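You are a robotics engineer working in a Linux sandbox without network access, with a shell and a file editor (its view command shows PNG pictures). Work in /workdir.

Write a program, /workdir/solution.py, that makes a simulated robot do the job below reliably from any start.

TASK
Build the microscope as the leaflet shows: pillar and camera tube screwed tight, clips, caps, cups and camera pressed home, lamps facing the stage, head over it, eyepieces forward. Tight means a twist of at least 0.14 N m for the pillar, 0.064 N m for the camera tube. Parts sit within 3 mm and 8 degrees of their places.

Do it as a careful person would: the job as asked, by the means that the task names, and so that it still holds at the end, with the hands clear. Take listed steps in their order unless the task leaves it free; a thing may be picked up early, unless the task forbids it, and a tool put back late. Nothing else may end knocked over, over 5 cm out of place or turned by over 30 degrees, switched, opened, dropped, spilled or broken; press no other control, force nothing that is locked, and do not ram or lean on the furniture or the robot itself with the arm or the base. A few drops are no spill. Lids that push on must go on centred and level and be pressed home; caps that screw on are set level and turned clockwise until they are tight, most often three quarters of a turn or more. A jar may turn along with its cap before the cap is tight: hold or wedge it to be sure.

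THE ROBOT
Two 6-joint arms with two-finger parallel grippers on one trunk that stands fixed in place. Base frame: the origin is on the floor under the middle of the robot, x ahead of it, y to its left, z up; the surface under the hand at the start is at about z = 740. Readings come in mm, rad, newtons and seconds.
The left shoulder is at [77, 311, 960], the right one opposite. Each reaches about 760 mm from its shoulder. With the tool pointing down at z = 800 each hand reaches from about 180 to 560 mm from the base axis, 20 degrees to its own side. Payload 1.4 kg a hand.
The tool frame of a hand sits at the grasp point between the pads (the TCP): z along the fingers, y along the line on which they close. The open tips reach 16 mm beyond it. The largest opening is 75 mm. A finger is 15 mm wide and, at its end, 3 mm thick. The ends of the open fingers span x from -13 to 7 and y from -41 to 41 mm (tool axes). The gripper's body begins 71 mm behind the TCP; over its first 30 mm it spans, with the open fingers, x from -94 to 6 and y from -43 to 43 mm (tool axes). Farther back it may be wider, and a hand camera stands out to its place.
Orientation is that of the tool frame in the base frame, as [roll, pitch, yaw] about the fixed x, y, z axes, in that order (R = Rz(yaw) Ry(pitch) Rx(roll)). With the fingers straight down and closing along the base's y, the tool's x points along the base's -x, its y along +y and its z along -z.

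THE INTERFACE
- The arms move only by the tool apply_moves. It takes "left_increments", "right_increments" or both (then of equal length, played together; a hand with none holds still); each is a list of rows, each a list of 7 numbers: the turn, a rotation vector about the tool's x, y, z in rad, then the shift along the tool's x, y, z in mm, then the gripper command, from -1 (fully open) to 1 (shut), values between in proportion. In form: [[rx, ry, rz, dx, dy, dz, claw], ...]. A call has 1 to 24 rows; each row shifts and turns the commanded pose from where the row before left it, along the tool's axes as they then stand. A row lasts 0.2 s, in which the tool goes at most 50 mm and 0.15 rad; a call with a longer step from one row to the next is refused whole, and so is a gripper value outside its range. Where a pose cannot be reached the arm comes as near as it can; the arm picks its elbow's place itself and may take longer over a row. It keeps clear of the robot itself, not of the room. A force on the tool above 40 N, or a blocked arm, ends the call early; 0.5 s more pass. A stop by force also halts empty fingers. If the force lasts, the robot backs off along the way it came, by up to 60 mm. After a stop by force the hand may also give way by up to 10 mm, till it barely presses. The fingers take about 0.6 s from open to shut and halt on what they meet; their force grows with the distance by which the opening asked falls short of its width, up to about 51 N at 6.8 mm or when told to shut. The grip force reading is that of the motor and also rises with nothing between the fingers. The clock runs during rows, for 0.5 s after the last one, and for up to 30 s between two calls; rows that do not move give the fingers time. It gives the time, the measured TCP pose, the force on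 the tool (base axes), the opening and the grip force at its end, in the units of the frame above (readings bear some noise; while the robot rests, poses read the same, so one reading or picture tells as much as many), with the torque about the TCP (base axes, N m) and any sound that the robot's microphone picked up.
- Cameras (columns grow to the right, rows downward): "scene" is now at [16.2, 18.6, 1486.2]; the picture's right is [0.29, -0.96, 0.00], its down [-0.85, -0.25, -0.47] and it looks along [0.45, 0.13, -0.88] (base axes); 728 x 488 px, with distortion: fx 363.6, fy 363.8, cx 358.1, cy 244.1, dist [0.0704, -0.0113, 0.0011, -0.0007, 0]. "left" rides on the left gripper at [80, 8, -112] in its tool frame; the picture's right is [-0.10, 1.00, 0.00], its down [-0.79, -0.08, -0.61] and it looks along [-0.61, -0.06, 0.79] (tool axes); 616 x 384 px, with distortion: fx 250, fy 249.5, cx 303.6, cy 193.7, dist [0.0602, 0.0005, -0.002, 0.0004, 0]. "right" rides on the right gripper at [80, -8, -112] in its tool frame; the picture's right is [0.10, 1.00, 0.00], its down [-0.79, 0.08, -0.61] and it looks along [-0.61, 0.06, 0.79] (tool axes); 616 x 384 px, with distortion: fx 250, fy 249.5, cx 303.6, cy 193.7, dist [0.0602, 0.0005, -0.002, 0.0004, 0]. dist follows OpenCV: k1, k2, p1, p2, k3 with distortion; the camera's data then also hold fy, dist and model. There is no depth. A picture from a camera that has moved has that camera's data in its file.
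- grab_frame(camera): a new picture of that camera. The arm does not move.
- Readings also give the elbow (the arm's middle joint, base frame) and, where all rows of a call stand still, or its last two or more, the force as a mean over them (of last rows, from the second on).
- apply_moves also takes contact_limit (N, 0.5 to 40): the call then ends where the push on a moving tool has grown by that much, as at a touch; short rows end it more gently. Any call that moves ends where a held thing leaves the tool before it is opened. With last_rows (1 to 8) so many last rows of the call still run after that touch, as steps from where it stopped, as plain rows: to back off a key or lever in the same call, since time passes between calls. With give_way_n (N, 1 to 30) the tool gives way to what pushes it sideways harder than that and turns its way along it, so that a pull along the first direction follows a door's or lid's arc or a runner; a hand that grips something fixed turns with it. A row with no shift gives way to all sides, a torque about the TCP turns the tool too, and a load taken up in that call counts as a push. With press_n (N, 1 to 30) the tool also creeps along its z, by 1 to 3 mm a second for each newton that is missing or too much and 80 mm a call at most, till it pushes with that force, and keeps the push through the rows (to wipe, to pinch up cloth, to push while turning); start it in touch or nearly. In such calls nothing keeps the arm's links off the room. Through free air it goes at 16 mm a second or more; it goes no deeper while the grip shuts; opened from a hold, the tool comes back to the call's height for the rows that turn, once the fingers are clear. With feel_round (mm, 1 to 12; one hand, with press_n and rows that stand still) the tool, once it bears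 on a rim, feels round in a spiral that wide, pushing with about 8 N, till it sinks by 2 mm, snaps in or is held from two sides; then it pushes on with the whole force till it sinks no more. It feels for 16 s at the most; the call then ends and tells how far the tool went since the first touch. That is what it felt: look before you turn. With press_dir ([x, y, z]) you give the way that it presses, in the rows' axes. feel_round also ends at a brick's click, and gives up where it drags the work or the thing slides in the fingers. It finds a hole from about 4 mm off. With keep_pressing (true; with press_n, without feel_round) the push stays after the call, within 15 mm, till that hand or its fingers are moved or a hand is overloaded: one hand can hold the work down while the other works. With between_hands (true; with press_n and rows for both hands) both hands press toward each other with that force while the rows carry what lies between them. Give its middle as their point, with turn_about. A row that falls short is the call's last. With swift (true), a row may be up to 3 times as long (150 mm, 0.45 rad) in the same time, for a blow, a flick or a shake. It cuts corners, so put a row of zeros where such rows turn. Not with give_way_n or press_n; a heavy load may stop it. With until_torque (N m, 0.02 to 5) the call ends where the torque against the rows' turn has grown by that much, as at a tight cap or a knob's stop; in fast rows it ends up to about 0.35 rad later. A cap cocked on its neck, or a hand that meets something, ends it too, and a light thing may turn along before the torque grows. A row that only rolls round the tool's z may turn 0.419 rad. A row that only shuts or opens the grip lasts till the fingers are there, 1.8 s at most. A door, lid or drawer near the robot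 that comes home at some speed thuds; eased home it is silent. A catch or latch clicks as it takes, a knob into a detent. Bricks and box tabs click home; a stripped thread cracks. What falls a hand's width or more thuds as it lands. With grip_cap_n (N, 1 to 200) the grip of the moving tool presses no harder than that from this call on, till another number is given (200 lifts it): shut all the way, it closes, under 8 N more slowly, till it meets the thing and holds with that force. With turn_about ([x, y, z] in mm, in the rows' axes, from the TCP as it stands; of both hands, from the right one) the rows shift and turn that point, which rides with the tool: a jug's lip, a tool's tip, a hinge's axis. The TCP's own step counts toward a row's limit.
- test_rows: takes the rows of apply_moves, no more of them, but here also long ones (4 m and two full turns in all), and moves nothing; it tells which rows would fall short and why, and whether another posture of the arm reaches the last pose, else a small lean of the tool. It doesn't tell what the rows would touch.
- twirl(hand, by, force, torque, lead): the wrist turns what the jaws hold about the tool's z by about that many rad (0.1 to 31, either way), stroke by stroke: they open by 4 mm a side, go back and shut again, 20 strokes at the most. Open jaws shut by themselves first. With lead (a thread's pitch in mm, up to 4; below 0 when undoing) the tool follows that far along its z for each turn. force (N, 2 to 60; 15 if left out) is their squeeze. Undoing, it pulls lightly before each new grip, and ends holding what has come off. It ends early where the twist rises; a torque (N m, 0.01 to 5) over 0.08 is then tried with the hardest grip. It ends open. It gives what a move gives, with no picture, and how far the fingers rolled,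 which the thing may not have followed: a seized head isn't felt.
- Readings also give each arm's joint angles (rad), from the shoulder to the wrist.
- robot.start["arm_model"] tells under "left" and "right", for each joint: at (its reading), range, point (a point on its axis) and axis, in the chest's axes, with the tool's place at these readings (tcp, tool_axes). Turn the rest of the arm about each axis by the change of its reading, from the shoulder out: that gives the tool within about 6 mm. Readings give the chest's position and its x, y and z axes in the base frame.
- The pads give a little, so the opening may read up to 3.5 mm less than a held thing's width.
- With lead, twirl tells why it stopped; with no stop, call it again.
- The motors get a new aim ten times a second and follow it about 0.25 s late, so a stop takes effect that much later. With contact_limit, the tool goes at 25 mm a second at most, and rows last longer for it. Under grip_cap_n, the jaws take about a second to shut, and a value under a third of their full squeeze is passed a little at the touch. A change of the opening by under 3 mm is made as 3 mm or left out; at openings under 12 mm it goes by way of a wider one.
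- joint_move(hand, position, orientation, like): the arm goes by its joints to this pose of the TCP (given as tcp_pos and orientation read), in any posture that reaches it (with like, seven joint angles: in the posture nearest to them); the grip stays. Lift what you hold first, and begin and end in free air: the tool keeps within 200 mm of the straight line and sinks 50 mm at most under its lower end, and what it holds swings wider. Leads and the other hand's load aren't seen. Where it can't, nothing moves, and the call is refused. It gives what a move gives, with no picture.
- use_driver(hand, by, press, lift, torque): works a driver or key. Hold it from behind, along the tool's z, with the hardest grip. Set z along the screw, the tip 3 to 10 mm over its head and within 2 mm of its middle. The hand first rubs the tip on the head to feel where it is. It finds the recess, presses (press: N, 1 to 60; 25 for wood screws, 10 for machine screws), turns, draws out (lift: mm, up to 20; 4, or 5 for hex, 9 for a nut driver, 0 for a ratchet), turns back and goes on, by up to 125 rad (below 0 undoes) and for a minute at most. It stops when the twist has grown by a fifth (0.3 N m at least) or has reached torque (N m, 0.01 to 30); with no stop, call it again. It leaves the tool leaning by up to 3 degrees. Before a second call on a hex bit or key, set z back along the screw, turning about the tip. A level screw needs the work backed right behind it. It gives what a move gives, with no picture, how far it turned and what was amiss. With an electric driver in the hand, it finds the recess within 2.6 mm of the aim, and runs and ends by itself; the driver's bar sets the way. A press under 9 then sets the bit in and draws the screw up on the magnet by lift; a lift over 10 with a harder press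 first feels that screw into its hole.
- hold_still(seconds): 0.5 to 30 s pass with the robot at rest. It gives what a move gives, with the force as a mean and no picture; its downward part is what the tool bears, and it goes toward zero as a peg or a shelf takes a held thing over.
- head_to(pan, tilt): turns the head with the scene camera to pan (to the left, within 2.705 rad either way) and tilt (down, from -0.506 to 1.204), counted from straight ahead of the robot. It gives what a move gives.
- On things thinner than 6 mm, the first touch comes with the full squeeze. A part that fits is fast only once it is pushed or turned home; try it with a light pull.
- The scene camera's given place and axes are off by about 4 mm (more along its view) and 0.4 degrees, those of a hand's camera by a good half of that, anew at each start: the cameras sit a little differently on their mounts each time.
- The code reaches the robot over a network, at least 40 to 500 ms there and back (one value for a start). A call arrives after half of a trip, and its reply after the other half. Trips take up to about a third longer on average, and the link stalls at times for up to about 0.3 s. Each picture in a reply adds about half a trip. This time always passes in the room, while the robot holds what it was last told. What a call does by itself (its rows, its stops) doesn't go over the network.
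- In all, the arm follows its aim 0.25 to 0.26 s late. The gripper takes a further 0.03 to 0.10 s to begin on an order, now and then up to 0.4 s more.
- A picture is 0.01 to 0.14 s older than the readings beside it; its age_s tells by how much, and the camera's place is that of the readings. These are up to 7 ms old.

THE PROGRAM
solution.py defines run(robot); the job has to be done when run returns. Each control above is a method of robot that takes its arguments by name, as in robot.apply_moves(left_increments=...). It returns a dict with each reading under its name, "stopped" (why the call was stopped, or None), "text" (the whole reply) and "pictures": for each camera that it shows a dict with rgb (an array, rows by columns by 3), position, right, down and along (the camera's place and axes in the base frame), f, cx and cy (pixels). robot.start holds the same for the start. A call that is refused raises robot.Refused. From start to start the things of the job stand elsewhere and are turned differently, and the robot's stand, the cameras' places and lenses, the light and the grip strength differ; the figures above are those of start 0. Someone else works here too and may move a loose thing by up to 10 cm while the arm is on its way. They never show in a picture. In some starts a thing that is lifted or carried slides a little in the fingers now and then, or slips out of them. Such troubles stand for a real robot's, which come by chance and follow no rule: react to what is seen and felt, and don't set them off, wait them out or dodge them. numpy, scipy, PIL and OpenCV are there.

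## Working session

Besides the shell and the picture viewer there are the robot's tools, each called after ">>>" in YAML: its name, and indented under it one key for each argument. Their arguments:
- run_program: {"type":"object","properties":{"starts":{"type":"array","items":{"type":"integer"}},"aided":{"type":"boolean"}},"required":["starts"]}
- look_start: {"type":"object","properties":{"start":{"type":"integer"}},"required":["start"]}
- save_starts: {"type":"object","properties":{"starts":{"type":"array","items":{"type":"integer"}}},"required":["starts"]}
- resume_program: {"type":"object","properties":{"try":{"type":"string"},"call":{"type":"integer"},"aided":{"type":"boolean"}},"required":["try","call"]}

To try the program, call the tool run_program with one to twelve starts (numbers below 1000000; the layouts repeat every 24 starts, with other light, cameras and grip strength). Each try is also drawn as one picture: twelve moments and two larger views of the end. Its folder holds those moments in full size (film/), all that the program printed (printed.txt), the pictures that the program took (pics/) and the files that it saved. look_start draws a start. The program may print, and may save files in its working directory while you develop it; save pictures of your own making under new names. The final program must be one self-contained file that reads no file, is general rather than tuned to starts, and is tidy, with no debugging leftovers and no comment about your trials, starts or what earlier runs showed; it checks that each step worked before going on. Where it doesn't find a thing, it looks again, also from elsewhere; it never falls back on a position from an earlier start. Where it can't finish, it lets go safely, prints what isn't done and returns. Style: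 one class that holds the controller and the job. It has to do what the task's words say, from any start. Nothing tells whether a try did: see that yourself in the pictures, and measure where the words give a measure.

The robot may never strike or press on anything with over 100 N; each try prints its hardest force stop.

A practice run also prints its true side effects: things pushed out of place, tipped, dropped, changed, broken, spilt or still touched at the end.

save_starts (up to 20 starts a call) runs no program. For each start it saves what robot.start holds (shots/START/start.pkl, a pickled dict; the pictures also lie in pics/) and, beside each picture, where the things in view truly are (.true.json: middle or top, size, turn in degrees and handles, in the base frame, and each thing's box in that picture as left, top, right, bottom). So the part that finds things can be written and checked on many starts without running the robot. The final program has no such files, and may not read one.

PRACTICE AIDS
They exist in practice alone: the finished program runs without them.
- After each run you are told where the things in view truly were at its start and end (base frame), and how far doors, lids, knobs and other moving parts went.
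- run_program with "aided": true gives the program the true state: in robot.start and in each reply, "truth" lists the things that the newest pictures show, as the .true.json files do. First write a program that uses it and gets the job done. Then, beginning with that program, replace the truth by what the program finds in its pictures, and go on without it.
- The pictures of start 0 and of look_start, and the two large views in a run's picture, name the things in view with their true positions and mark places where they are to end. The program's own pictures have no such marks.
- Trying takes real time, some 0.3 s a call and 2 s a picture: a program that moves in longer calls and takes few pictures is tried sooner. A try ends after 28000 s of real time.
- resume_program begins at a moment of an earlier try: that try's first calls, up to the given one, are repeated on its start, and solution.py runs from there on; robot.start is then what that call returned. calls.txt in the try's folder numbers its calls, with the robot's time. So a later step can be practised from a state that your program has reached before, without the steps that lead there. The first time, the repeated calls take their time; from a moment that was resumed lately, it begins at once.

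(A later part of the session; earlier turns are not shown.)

>>> run_program:
  starts: [0,1,2,3,4,6,8,12,13,16,17,18]
  aided: true

```text
start 0: the program ran to its end; ended at 3144 s after 1789 calls; force stops 1, the hardest at 41 N; side effects: ms head is still touched; picture: runs/033_start0/film.png
truly, at the start (base frame, mm): microscope base middle [455.0, 130.0, 760.0], turned -91.0 degrees; blue filter middle [314.0, 537.0, 755.0], turned -90.0 degrees; stage plate middle [314.0, 457.0, 756.0], turned -90.0 degrees; spot lamp middle [461.0, 598.0, 748.0], turned 132.0 degrees; spot lamp middle [235.0, 143.0, 748.0], turned -15.0 degrees; spacer sleeve middle [605.0, 297.0, 775.0], turned -25.0 degrees; focus arm middle [490.0, 438.0, 763.0], turned -2.0 degrees; microscope head middle [485.0, -49.0, 809.0], turned 69.0 degrees; eyepiece middle [302.0, 34.0, 763.0], turned 71.0 degrees; eyepiece middle [384.0, -10.0, 763.0], turned -113.0 degrees; stage clip middle [406.0, 409.0, 745.0], turned 124.0 degrees; stage clip middle [226.0, 595.0, 745.0], turned 94.0 degrees; pillar middle [528.0, -152.0, 824.0], turned -92.0 degrees; pillar cap middle [332.0, -241.0, 748.0], turned 20.0 degrees; camera tube middle [488.0, -306.0, 755.0], turned -148.0 degrees; microscope camera middle [364.0, -180.0, 758.0], turned 8.0 degrees
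truly, at the end (base frame, mm): microscope base middle [452.0, 113.0, 760.0], turned -81.0 degrees; stage plate middle [423.0, 108.0, 761.0], turned -175.0 degrees; spot lamp middle [471.0, 65.0, 787.0], turned -136.0 degrees; spot lamp middle [456.0, 164.0, 787.0], turned -27.0 degrees; spacer sleeve middle [526.0, 124.0, 805.0], turned -28.0 degrees; focus arm middle [486.0, 82.0, 863.0], turned -44.0 degrees; microscope head middle [339.0, -326.0, 1388.0], turned 178.0 degrees; eyepiece middle [302.0, 34.0, 763.0], turned 71.0 degrees; eyepiece middle [384.0, -10.0, 763.0], turned -113.0 degrees; stage clip middle [490.0, 91.0, 767.0], turned 172.0 degrees; stage clip middle [443.0, 133.0, 765.0], turned -81.0 degrees; pillar middle [526.0, 124.0, 849.0], turned -70.0 degrees; pillar cap middle [526.0, 124.0, 929.0], turned 35.0 degrees; camera tube middle [488.0, -306.0, 755.0], turned -148.0 degrees; microscope camera middle [364.0, -180.0, 758.0], turned 8.0 degrees; eye cup middle [426.0, -227.0, 747.0], turned 99.0 degrees
Not done: the head and the steps after it, since the left arm finds no free way.

start 1: the program ran to its end; ended at 3758 s after 2000 calls; force stops 0; side effects: none; picture: runs/033_start1/film.png
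truly, at the start (base frame, mm): microscope base middle [477.0, 32.0, 760.0], turned -85.0 degrees; blue filter middle [314.0, 437.0, 755.0], turned -90.0 degrees; stage plate middle [314.0, 357.0, 756.0], turned -90.0 degrees; spot lamp middle [406.0, 304.0, 749.0], turned -136.0 degrees; spot lamp middle [217.0, 173.0, 748.0], turned -2.0 degrees; spacer sleeve middle [581.0, 160.0, 775.0], turned 168.0 degrees; focus arm middle [528.0, 301.0, 763.0], turned -126.0 degrees; microscope head middle [501.0, -168.0, 811.0], turned -90.0 degrees; eyepiece middle [292.0, -184.0, 763.0], turned 124.0 degrees; eyepiece middle [290.0, 53.0, 763.0], turned -174.0 degrees; stage clip middle [501.0, 416.0, 745.0], turned -33.0 degrees; stage clip middle [365.0, 263.0, 750.0], turned -153.0 degrees; pillar middle [519.0, -268.0, 824.0], turned -90.0 degrees; pillar cap middle [379.0, -164.0, 748.0], turned -174.0 degrees; camera tube middle [307.0, -98.0, 755.0], turned 133.0 degrees; microscope camera middle [370.0, -222.0, 758.0], turned 128.0 degrees
truly, at the end (base frame, mm): microscope base middle [492.0, 18.0, 760.0], turned -77.0 degrees; stage plate middle [463.0, 10.0, 761.0], turned 156.0 degrees; spot lamp middle [515.0, -28.0, 787.0], turned -133.0 degrees; spot lamp middle [492.0, 69.0, 787.0], turned -20.0 degrees; spacer sleeve middle [565.0, 35.0, 805.0], turned -171.0 degrees; focus arm middle [508.0, 50.0, 862.0], turned -104.0 degrees; microscope head middle [445.0, 69.0, 884.0], turned -114.0 degrees; eyepiece middle [299.0, -194.0, 764.0], turned -127.0 degrees; eyepiece middle [262.0, 29.0, 764.0], turned 173.0 degrees; stage clip middle [491.0, -5.0, 766.0], turned -76.0 degrees; stage clip middle [481.0, 37.0, 766.0], turned -75.0 degrees; pillar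 middle [565.0, 35.0, 849.0], turned -77.0 degrees; pillar cap middle [565.0, 35.0, 929.0], turned -121.0 degrees; camera tube middle [469.0, 58.0, 937.0], turned -121.0 degrees; microscope camera middle [280.0, -292.0, 759.0], turned 120.0 degrees; eye cup middle [434.0, -375.0, 747.0], turned 177.0 degrees

start 2: the program ran to its end; ended at 2340 s after 1126 calls; force stops 0; side effects: none; picture: runs/033_start2/film.png
truly, at the start (base frame, mm): microscope base middle [466.0, -17.0, 760.0], turned -88.0 degrees; blue filter middle [320.0, 414.0, 755.0], turned -90.0 degrees; stage plate middle [321.0, 334.0, 756.0], turned -90.0 degrees; spot lamp middle [223.0, -128.0, 748.0], turned -19.0 degrees; spot lamp middle [309.0, -157.0, 748.0], turned 99.0 degrees; spacer sleeve middle [517.0, 431.0, 775.0], turned 87.0 degrees; focus arm middle [532.0, 207.0, 763.0], turned -79.0 degrees; microscope head middle [490.0, -205.0, 811.0], turned -90.0 degrees; eyepiece middle [604.0, -189.0, 763.0], turned -4.0 degrees; eyepiece middle [293.0, -393.0, 763.0], turned 63.0 degrees; stage clip middle [456.0, 127.0, 745.0], turned 54.0 degrees; stage clip middle [301.0, -40.0, 745.0], turned 16.0 degrees; pillar middle [509.0, -305.0, 824.0], turned -90.0 degrees; pillar cap middle [404.0, -330.0, 748.0], turned -79.0 degrees; camera tube middle [295.0, 98.0, 755.0], turned -19.0 degrees; microscope camera middle [483.0, -410.0, 758.0], turned 177.0 degrees
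truly, at the end (base frame, mm): microscope base middle [465.0, -19.0, 760.0], turned -89.0 degrees; stage plate middle [435.0, -20.0, 761.0], turned 151.0 degrees; spot lamp middle [476.0, 32.0, 787.0], turned -34.0 degrees; spot lamp middle [473.0, -87.0, 787.0], turned -75.0 degrees; spacer sleeve middle [517.0, 431.0, 775.0], turned 87.0 degrees; focus arm middle [532.0, 207.0, 763.0], turned -79.0 degrees; microscope head middle [490.0, -205.0, 811.0], turned -90.0 degrees; eyepiece middle [604.0, -189.0, 763.0], turned -4.0 degrees; eyepiece middle [293.0, -393.0, 763.0], turned 63.0 degrees; stage clip middle [459.0, -39.0, 765.0], turned -94.0 degrees; stage clip middle [458.0, 4.0, 766.0], turned -91.0 degrees; pillar middle [449.0, -27.0, 776.0], turned -52.0 degrees; pillar cap middle [404.0, -330.0, 748.0], turned -79.0 degrees; camera tube middle [295.0, 98.0, 755.0], turned -19.0 degrees; microscope camera middle [483.0, -410.0, 758.0], turned 177.0 degrees; eye cup middle [348.0, -285.0, 747.0], turned -24.0 degrees
Not done: the pillar and the steps after it, since the pillar is not found.

start 3: the program ran to its end; ended at 3422 s after 1962 calls; force stops 0; side effects: none; picture: runs/033_start3/film.png
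truly, at the start (base frame, mm): microscope base middle [447.0, 43.0, 760.0], turned -95.0 degrees; blue filter middle [244.0, 420.0, 755.0], turned -90.0 degrees; stage plate middle [244.0, 340.0, 756.0], turned -90.0 degrees; spot lamp middle [389.0, 436.0, 748.0], turned -122.0 degrees; spot lamp middle [359.0, 533.0, 748.0], turned 126.0 degrees; spacer sleeve middle [400.0, 189.0, 775.0], turned -53.0 degrees; focus arm middle [563.0, 384.0, 763.0], turned 86.0 degrees; microscope head middle [496.0, -118.0, 807.0], turned -93.0 degrees; eyepiece middle [286.0, 103.0, 763.0], turned 55.0 degrees; eyepiece middle [338.0, -98.0, 763.0], turned -156.0 degrees; stage clip middle [301.0, 441.0, 750.0], turned 96.0 degrees; stage clip middle [209.0, 43.0, 745.0], turned 143.0 degrees; pillar middle [459.0, -255.0, 824.0], turned -90.0 degrees; pillar cap middle [334.0, -265.0, 748.0], turned 80.0 degrees; camera tube middle [268.0, -235.0, 755.0], turned -104.0 degrees; microscope camera middle [293.0, -328.0, 758.0], turned 115.0 degrees
truly, at the end (base frame, mm): microscope base middle [448.0, 43.0, 760.0], turned -95.0 degrees; stage plate middle [417.0, 45.0, 761.0], turned 84.0 degrees; spot lamp middle [464.0, 91.0, 787.0], turned -39.0 degrees; spot lamp middle [455.0, -8.0, 787.0], turned -151.0 degrees; spacer sleeve middle [522.0, 36.0, 805.0], turned -4.0 degrees; focus arm middle [465.0, 49.0, 862.0], turned -103.0 degrees; microscope head middle [402.0, 63.0, 884.0], turned -101.0 degrees; eyepiece middle [366.0, 98.0, 941.0], turned -124.0 degrees; eyepiece middle [356.0, 43.0, 940.0], turned -161.0 degrees; stage clip middle [443.0, 65.0, 766.0], turned -95.0 degrees; stage clip middle [439.0, 21.0, 764.0], turned -97.0 degrees; pillar middle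 [522.0, 36.0, 849.0], turned -30.0 degrees; pillar cap middle [522.0, 36.0, 929.0], turned 179.0 degrees; camera tube middle [427.0, 58.0, 937.0], turned 48.0 degrees; microscope camera middle [427.0, 58.0, 969.0], turned -98.0 degrees; eye cup middle [343.0, 45.0, 963.0], turned -61.0 degrees

start 4: the program ran to its end; ended at 3029 s after 1567 calls; force stops 1, the hardest at 40 N; side effects: ms lamp1 is still touched; picture: runs/033_start4/film.png
truly, at the start (base frame, mm): microscope base middle [657.0, 16.0, 760.0], turned -176.0 degrees; blue filter middle [398.0, 396.0, 755.0], turned -84.0 degrees; stage plate middle [407.0, 317.0, 756.0], turned -84.0 degrees; spot lamp middle [500.0, 449.0, 749.0], turned -65.0 degrees; spot lamp middle [512.0, 384.0, 748.0], turned 21.0 degrees; spacer sleeve middle [571.0, 209.0, 775.0], turned 117.0 degrees; focus arm middle [593.0, 331.0, 763.0], turned -87.0 degrees; microscope head middle [450.0, -294.0, 802.0], turned -122.0 degrees; eyepiece middle [336.0, 31.0, 763.0], turned -178.0 degrees; eyepiece middle [529.0, -53.0, 763.0], turned 104.0 degrees; stage clip middle [347.0, 263.0, 749.0], turned -129.0 degrees; stage clip middle [459.0, 225.0, 750.0], turned 74.0 degrees; pillar middle [643.0, -321.0, 824.0], turned -90.0 degrees; pillar cap middle [457.0, -400.0, 748.0], turned 24.0 degrees; camera tube middle [404.0, 30.0, 755.0], turned 106.0 degrees; microscope camera middle [504.0, 8.0, 758.0], turned -5.0 degrees
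truly, at the end (base frame, mm): microscope base middle [658.0, 15.0, 760.0], turned -176.0 degrees; stage plate middle [655.0, 46.0, 761.0], turned -161.0 degrees; spot lamp middle [609.0, -1.0, 787.0], turned 128.0 degrees; spot lamp middle [-1.0, 44.0, 864.0], turned -97.0 degrees; spacer sleeve middle [663.0, -59.0, 805.0], turned 92.0 degrees; focus arm middle [693.0, -9.0, 863.0], turned 149.0 degrees; microscope head middle [312.0, -72.0, 769.0], turned 111.0 degrees; eyepiece middle [336.0, 31.0, 763.0], turned -178.0 degrees; eyepiece middle [533.0, -52.0, 764.0], turned 103.0 degrees; stage clip middle [666.0, 16.0, 765.0], turned -122.0 degrees; stage clip middle [645.0, 18.0, 766.0], turned 149.0 degrees; pillar middle [663.0, -59.0, 849.0], turned -81.0 degrees; pillar cap middle [663.0, -59.0, 929.0], turned 39.0 degrees; camera tube middle [404.0, 30.0, 755.0], turned 106.0 degrees; microscope camera middle [504.0, 8.0, 758.0], turned -5.0 degrees; eye cup middle [406.0, -158.0, 747.0], turned -4.0 degrees
Not done: the head and the steps after it, since the head is not found.

start 6: the program ran to its end; ended at 3223 s after 1862 calls; force stops 1, the hardest at 40 N; side effects: none; picture: runs/033_start6/film.png
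truly, at the start (base frame, mm): microscope base middle [530.0, 34.0, 760.0], turned -87.0 degrees; blue filter middle [351.0, 464.0, 755.0], turned -89.0 degrees; stage plate middle [352.0, 384.0, 756.0], turned -89.0 degrees; spot lamp middle [293.0, 359.0, 753.0], turned -35.0 degrees; spot lamp middle [391.0, 325.0, 753.0], turned 31.0 degrees; spacer sleeve middle [491.0, 430.0, 775.0], turned -63.0 degrees; focus arm middle [595.0, 259.0, 763.0], turned -19.0 degrees; microscope head middle [738.0, -299.0, 772.0], turned 82.0 degrees; eyepiece middle [298.0, 131.0, 763.0], turned 10.0 degrees; eyepiece middle [375.0, 106.0, 763.0], turned 137.0 degrees; stage clip middle [314.0, 21.0, 745.0], turned 131.0 degrees; stage clip middle [394.0, 471.0, 750.0], turned 9.0 degrees; pillar middle [566.0, -295.0, 824.0], turned -99.0 degrees; pillar cap middle [454.0, -111.0, 748.0], turned 34.0 degrees; camera tube middle [374.0, -318.0, 755.0], turned 108.0 degrees; microscope camera middle [351.0, -110.0, 758.0], turned 165.0 degrees
truly, at the end (base frame, mm): microscope base middle [531.0, 33.0, 760.0], turned -87.0 degrees; stage plate middle [501.0, 32.0, 761.0], turned 166.0 degrees; spot lamp middle [540.0, 84.0, 787.0], turned -31.0 degrees; spot lamp middle [523.0, -49.0, 760.0], turned -138.0 degrees; spacer sleeve middle [491.0, 430.0, 775.0], turned -63.0 degrees; focus arm middle [595.0, 259.0, 763.0], turned -19.0 degrees; microscope head middle [440.0, -148.0, 772.0], turned 129.0 degrees; eyepiece middle [298.0, 131.0, 763.0], turned 10.0 degrees; eyepiece middle [375.0, 106.0, 763.0], turned 137.0 degrees; stage clip middle [524.0, 55.0, 766.0], turned -88.0 degrees; stage clip middle [395.0, 471.0, 750.0], turned 9.0 degrees; pillar middle [267.0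, -316.0, 751.0], turned -93.0 degrees; pillar cap middle [283.0, -59.0, 748.0], turned 95.0 degrees; camera tube middle [374.0, -318.0, 755.0], turned 108.0 degrees; microscope camera middle [351.0, -110.0, 758.0], turned 165.0 degrees; eye cup middle [383.0, 66.0, 747.0], turned 56.0 degrees
Not done: the pillar and the steps after it, since the right arm cannot reach.

start 8: the program ran to its end; ended at 3272 s after 1834 calls; force stops 0; side effects: none; picture: runs/033_start8/film.png
truly, at the start (base frame, mm): microscope base middle [531.0, 135.0, 760.0], turned -88.0 degrees; blue filter middle [397.0, 552.0, 755.0], turned -89.0 degrees; stage plate middle [399.0, 472.0, 756.0], turned -89.0 degrees; spot lamp middle [321.0, 405.0, 751.0], turned 40.0 degrees; spot lamp middle [571.0, 284.0, 748.0], turned -81.0 degrees; spacer sleeve middle [521.0, 570.0, 775.0], turned 151.0 degrees; focus arm middle [711.0, 498.0, 763.0], turned 107.0 degrees; microscope head middle [812.0, -232.0, 802.0], turned 95.0 degrees; eyepiece middle [367.0, -182.0, 763.0], turned 166.0 degrees; eyepiece middle [455.0, -252.0, 763.0], turned -47.0 degrees; stage clip middle [488.0, 498.0, 745.0], turned 38.0 degrees; stage clip middle [322.0, 518.0, 748.0], turned -165.0 degrees; pillar middle [572.0, -189.0, 824.0], turned -95.0 degrees; pillar cap middle [718.0, -132.0, 748.0], turned 89.0 degrees; camera tube middle [352.0, 103.0, 755.0], turned 127.0 degrees; microscope camera middle [435.0, -61.0, 758.0], turned -89.0 degrees
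truly, at the end (base frame, mm): microscope base middle [531.0, 134.0, 760.0], turned -88.0 degrees; stage plate middle [502.0, 133.0, 761.0], turned -106.0 degrees; spot lamp middle [541.0, 185.0, 787.0], turned -32.0 degrees; spot lamp middle [545.0, 85.0, 787.0], turned -144.0 degrees; spacer sleeve middle [606.0, 137.0, 805.0], turned 55.0 degrees; focus arm middle [548.0, 135.0, 862.0], turned -88.0 degrees; microscope head middle [824.0, -235.0, 772.0], turned 90.0 degrees; eyepiece middle [367.0, -182.0, 763.0], turned 166.0 degrees; eyepiece middle [455.0, -252.0, 763.0], turned -47.0 degrees; stage clip middle [492.0, 125.0, 769.0], turned -142.0 degrees; stage clip middle [322.0, 518.0, 748.0], turned -165.0 degrees; pillar middle [606.0, 137.0, 849.0], turned -26.0 degrees; pillar cap middle [606.0, 137.0, 929.0], turned 173.0 degrees; camera tube middle [352.0, 103.0, 755.0], turned 127.0 degrees; microscope camera middle [435.0, -61.0, 758.0], turned -89.0 degrees; eye cup middle [361.0, 204.0, 747.0], turned 158.0 degrees
Not done: the head and the steps after it, since something is in the way at the head.

start 12: the program ran to its end; ended at 3814 s after 1922 calls; force stops 2, the hardest at 45 N; side effects: none; picture: runs/033_start12/film.png
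truly, at the start (base frame, mm): microscope base middle [471.0, 103.0, 760.0], turned -82.0 degrees; blue filter middle [347.0, 522.0, 755.0], turned -84.0 degrees; stage plate middle [356.0, 442.0, 756.0], turned -84.0 degrees; spot lamp middle [665.0, 212.0, 748.0], turned 174.0 degrees; spot lamp middle [547.0, 453.0, 748.0], turned 4.0 degrees; spacer sleeve middle [562.0, 531.0, 775.0], turned -131.0 degrees; focus arm middle [553.0, 331.0, 763.0], turned 62.0 degrees; microscope head middle [372.0, -115.0, 802.0], turned -63.0 degrees; eyepiece middle [300.0, 81.0, 763.0], turned -103.0 degrees; eyepiece middle [339.0, -276.0, 763.0], turned 143.0 degrees; stage clip middle [338.0, 330.0, 750.0], turned 84.0 degrees; stage clip middle [683.0, 407.0, 745.0], turned -81.0 degrees; pillar middle [533.0, -204.0, 824.0], turned -93.0 degrees; pillar cap middle [414.0, -220.0, 748.0], turned 124.0 degrees; camera tube middle [420.0, -295.0, 755.0], turned -111.0 degrees; microscope camera middle [663.0, -21.0, 758.0], turned 29.0 degrees
truly, at the end (base frame, mm): microscope base middle [472.0, 103.0, 760.0], turned -82.0 degrees; stage plate middle [442.0, 92.0, 764.0], turned 165.0 degrees; spot lamp middle [489.0, 53.0, 787.0], turned -131.0 degrees; spot lamp middle [477.0, 154.0, 787.0], turned -26.0 degrees; focus arm middle [488.0, 109.0, 862.0], turned -86.0 degrees; microscope head middle [414.0, -12.0, 796.0], turned 37.0 degrees; eyepiece middle [286.0, 73.0, 764.0], turned -118.0 degrees; eyepiece middle [382.0, -188.0, 763.0], turned -159.0 degrees; stage clip middle [290.0, -216.0, 745.0], turned -149.0 degrees; pillar middle [546.0, 113.0, 849.0], turned -108.0 degrees; pillar cap middle [546.0, 113.0, 929.0], turned 104.0 degrees; camera tube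 middle [420.0, -295.0, 755.0], turned -111.0 degrees; microscope camera middle [663.0, -21.0, 758.0], turned 29.0 degrees; eye cup middle [535.0, -285.0, 747.0], turned -57.0 degrees; eye cup middle [744.0, -241.0, 747.0], turned -66.0 degrees; grey parts board middle [526.0, -134.0, 761.0], turned -94.0 degrees

start 13: the program ran to its end; ended at 2991 s after 1781 calls; force stops 0; side effects: none; picture: runs/033_start13/film.png
truly, at the start (base frame, mm): microscope base middle [598.0, 166.0, 760.0], turned 12.0 degrees; blue filter middle [348.0, 499.0, 755.0], turned -88.0 degrees; stage plate middle [351.0, 419.0, 756.0], turned -88.0 degrees; spot lamp middle [433.0, 241.0, 748.0], turned -178.0 degrees; spot lamp middle [286.0, 164.0, 748.0], turned 154.0 degrees; spacer sleeve middle [578.0, 574.0, 775.0], turned -99.0 degrees; focus arm middle [601.0, 453.0, 763.0], turned 100.0 degrees; microscope head middle [474.0, -204.0, 802.0], turned 89.0 degrees; eyepiece middle [329.0, -68.0, 763.0], turned 86.0 degrees; eyepiece middle [432.0, 121.0, 763.0], turned 26.0 degrees; stage clip middle [471.0, 362.0, 745.0], turned 141.0 degrees; stage clip middle [464.0, 565.0, 745.0], turned -137.0 degrees; pillar middle [559.0, -155.0, 824.0], turned -90.0 degrees; pillar cap middle [375.0, 89.0, 748.0], turned 124.0 degrees; camera tube middle [625.0, -230.0, 755.0], turned 175.0 degrees; microscope camera middle [731.0, -164.0, 758.0], turned 161.0 degrees
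truly, at the end (base frame, mm): microscope base middle [599.0, 166.0, 760.0], turned 12.0 degrees; stage plate middle [605.0, 136.0, 761.0], turned -75.0 degrees; spot lamp middle [645.0, 188.0, 787.0], turned -44.0 degrees; spot lamp middle [546.0, 166.0, 787.0], turned 59.0 degrees; spacer sleeve middle [583.0, 239.0, 805.0], turned -136.0 degrees; focus arm middle [622.0, 196.0, 862.0], turned 42.0 degrees; microscope head middle [328.0, 48.0, 802.0], turned 0.0 degrees; eyepiece middle [329.0, -68.0, 763.0], turned 86.0 degrees; eyepiece middle [432.0, 121.0, 763.0], turned 26.0 degrees; stage clip middle [578.0, 155.0, 764.0], turned 12.0 degrees; stage clip middle [618.0, 164.0, 766.0], turned -2.0 degrees; pillar middle [583.0, 239.0, 849.0], turned -27.0 degrees; pillar cap middle [583.0, 239.0, 929.0], turned 103.0 degrees; camera tube middle [625.0, -230.0, 755.0], turned 175.0 degrees; microscope camera middle [731.0, -164.0, 758.0], turned 161.0 degrees; eye cup middle [469.0, -292.0, 747.0], turned 43.0 degrees
Not done: the head and the steps after it, since the arm is not seen where it was.

start 16: the program ran to its end; ended at 2295 s after 986 calls; force stops 0; side effects: none; picture: runs/033_start16/film.png
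truly, at the start (base frame, mm): microscope base middle [539.0, 66.0, 760.0], turned -86.0 degrees; blue filter middle [454.0, 473.0, 755.0], turned -92.0 degrees; stage plate middle [450.0, 393.0, 756.0], turned -92.0 degrees; spot lamp middle [507.0, 503.0, 751.0], turned -123.0 degrees; spot lamp middle [610.0, 516.0, 748.0], turned 167.0 degrees; spacer sleeve middle [614.0, 459.0, 775.0], turned -40.0 degrees; focus arm middle [627.0, 220.0, 763.0], turned -93.0 degrees; microscope head middle [745.0, -190.0, 782.0], turned -136.0 degrees; eyepiece middle [418.0, -112.0, 763.0], turned -21.0 degrees; eyepiece middle [516.0, -378.0, 763.0], turned -91.0 degrees; stage clip middle [421.0, 323.0, 750.0], turned -121.0 degrees; stage clip middle [444.0, 513.0, 748.0], turned 53.0 degrees; pillar middle [629.0, -249.0, 824.0], turned -91.0 degrees; pillar cap middle [516.0, -433.0, 748.0], turned 121.0 degrees; camera tube middle [369.0, -248.0, 755.0], turned -172.0 degrees; microscope camera middle [374.0, -9.0, 758.0], turned 10.0 degrees
truly, at the end (base frame, mm): microscope base middle [539.0, 66.0, 760.0], turned -86.0 degrees; stage plate middle [511.0, 65.0, 763.0], turned -172.0 degrees; spot lamp middle [507.0, 503.0, 751.0], turned -123.0 degrees; spot lamp middle [610.0, 516.0, 748.0], turned 167.0 degrees; spacer sleeve middle [614.0, 72.0, 805.0], turned -128.0 degrees; focus arm middle [556.0, 76.0, 862.0], turned -95.0 degrees; microscope head middle [332.0, 103.0, 802.0], turned -180.0 degrees; eyepiece middle [418.0, -112.0, 763.0], turned -21.0 degrees; eyepiece middle [516.0, -378.0, 763.0], turned -91.0 degrees; stage clip middle [421.0, 323.0, 750.0], turned -121.0 degrees; stage clip middle [444.0, 513.0, 748.0], turned 53.0 degrees;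 pillar middle [614.0, 72.0, 849.0], turned -67.0 degrees; pillar cap middle [614.0, 72.0, 929.0], turned -152.0 degrees; camera tube middle [369.0, -248.0, 755.0], turned -172.0 degrees; microscope camera middle [374.0, -9.0, 758.0], turned 10.0 degrees; eye cup middle [493.0, -235.0, 747.0], turned 1.0 degrees
Not done: the head and the steps after it, since the arm is not seen where it was.

start 17: the program ran to its end; ended at 4440 s after 1910 calls; force stops 0; side effects: ms sleeve is still touched; picture: runs/033_start17/film.png
truly, at the start (base frame, mm): microscope base middle [498.0, 157.0, 760.0], turned -90.0 degrees; blue filter middle [372.0, 527.0, 755.0], turned -87.0 degrees; stage plate middle [376.0, 447.0, 756.0], turned -87.0 degrees; spot lamp middle [391.0, 300.0, 753.0], turned 178.0 degrees; spot lamp middle [340.0, 617.0, 748.0], turned -57.0 degrees; spacer sleeve middle [541.0, 570.0, 775.0], turned -96.0 degrees; focus arm middle [629.0, 364.0, 763.0], turned 166.0 degrees; microscope head middle [409.0, -5.0, 802.0], turned 74.0 degrees; eyepiece middle [401.0, -184.0, 763.0], turned -155.0 degrees; eyepiece middle [346.0, -232.0, 763.0], turned 32.0 degrees; stage clip middle [623.0, 607.0, 745.0], turned 17.0 degrees; stage clip middle [335.0, 167.0, 745.0], turned 49.0 degrees; pillar middle [558.0, -134.0, 824.0], turned -89.0 degrees; pillar cap middle [684.0, -165.0, 748.0], turned -152.0 degrees; camera tube middle [380.0, -121.0, 755.0], turned 16.0 degrees; microscope camera middle [536.0, -236.0, 758.0], turned 23.0 degrees
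truly, at the end (base frame, mm): microscope base middle [570.0, 167.0, 760.0], turned -91.0 degrees; blue filter middle [284.0, 200.0, 741.0], turned 176.0 degrees; stage plate middle [284.0, 62.0, 742.0], turned 138.0 degrees; spot lamp middle [583.0, 217.0, 787.0], turned -35.0 degrees; spacer sleeve middle [645.0, 166.0, 942.0], turned -162.0 degrees; focus arm middle [629.0, 364.0, 763.0], turned 166.0 degrees; microscope head middle [409.0, -5.0, 802.0], turned 74.0 degrees; eyepiece middle [401.0, -184.0, 763.0], turned -155.0 degrees; eyepiece middle [346.0, -232.0, 763.0], turned 32.0 degrees; stage clip middle [564.0, 190.0, 765.0], turned -92.0 degrees; pillar middle [645.0, 166.0, 849.0], turned -100.0 degrees; pillar cap middle [684.0, -165.0, 748.0], turned -152.0 degrees; camera tube middle [380.0, -121.0, 755.0], turned 16.0 degrees; microscope camera middle [536.0, -236.0, 758.0], turned 23.0 degrees; eye cup middle [357.0, -320.0, 747.0], turned -108.0 degrees; eye cup middle [303.0, -34.0, 747.0], turned -83.0 degrees

start 18: the program ran to its end; ended at 2647 s after 1293 calls; force stops 4, the hardest at 44 N; side effects: none; picture: runs/033_start18/film.png
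truly, at the start (base frame, mm): microscope base middle [538.0, 134.0, 760.0], turned -88.0 degrees; blue filter middle [383.0, 575.0, 755.0], turned -92.0 degrees; stage plate middle [380.0, 495.0, 756.0], turned -92.0 degrees; spot lamp middle [317.0, -12.0, 748.0], turned -38.0 degrees; spot lamp middle [522.0, 459.0, 748.0], turned -118.0 degrees; spacer sleeve middle [565.0, 560.0, 775.0], turned -60.0 degrees; focus arm middle [652.0, 470.0, 763.0], turned 85.0 degrees; microscope head middle [461.0, -146.0, 807.0], turned 108.0 degrees; eyepiece middle [462.0, -308.0, 763.0], turned -169.0 degrees; eyepiece middle [410.0, -271.0, 763.0], turned -166.0 degrees; stage clip middle [445.0, 424.0, 749.0], turned -54.0 degrees; stage clip middle [296.0, 262.0, 745.0], turned -88.0 degrees; pillar middle [542.0, -173.0, 824.0], turned -80.0 degrees; pillar cap middle [664.0, -61.0, 748.0], turned 87.0 degrees; camera tube middle [506.0, 317.0, 755.0], turned 139.0 degrees; microscope camera middle [328.0, -177.0, 758.0], turned -35.0 degrees
truly, at the end (base frame, mm): microscope base middle [538.0, 134.0, 760.0], turned -88.0 degrees; stage plate middle [508.0, 133.0, 761.0], turned 3.0 degrees; spot lamp middle [548.0, 185.0, 787.0], turned -31.0 degrees; spot lamp middle [552.0, 84.0, 787.0], turned -138.0 degrees; spacer sleeve middle [614.0, 138.0, 805.0], turned -138.0 degrees; focus arm middle [558.0, 157.0, 863.0], turned -109.0 degrees; microscope head middle [280.0, 128.0, 772.0], turned -176.0 degrees; eyepiece middle [462.0, -308.0, 763.0], turned -169.0 degrees; eyepiece middle [410.0, -271.0, 763.0], turned -166.0 degrees; stage clip middle [445.0, 424.0, 749.0], turned -54.0 degrees; stage clip middle [354.0, 192.0, 745.0], turned -162.0 degrees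; pillar middle [613.0, 138.0, 849.0], turned -29.0 degrees; pillar cap middle [613.0, 138.0, 929.0], turned 134.0 degrees; camera tube middle [506.0, 317.0, 755.0], turned 139.0 degrees; microscope camera middle [328.0, -177.0, 758.0], turned -35.0 degrees; eye cup middle [566.0, -297.0, 747.0], turned 34.0 degrees
Not done: the head and the steps after it, since the right arm finds no free way.
```

```bash
cd /workdir; ls; wc -l src/*.py dev/harness.py; df -h /workdir | tail -1
```

```text
bak
dev
pics
runs
shots
solution.py
src
start0
tmp
   103 src/a_geometry.py
   175 src/b_shapes.py
    95 src/c_parts.py
   190 src/d_picture.py
   130 src/e_kinematics.py
   236 src/f_belief.py
   132 src/g_grips.py
   316 src/h_space.py
   288 src/i_finder.py
   225 src/k_control.py
   162 src/l_seeing.py
   526 src/m_job.py
    83 dev/harness.py
  2661 total
/dev/vda        252G   11G   72G  13% /
```

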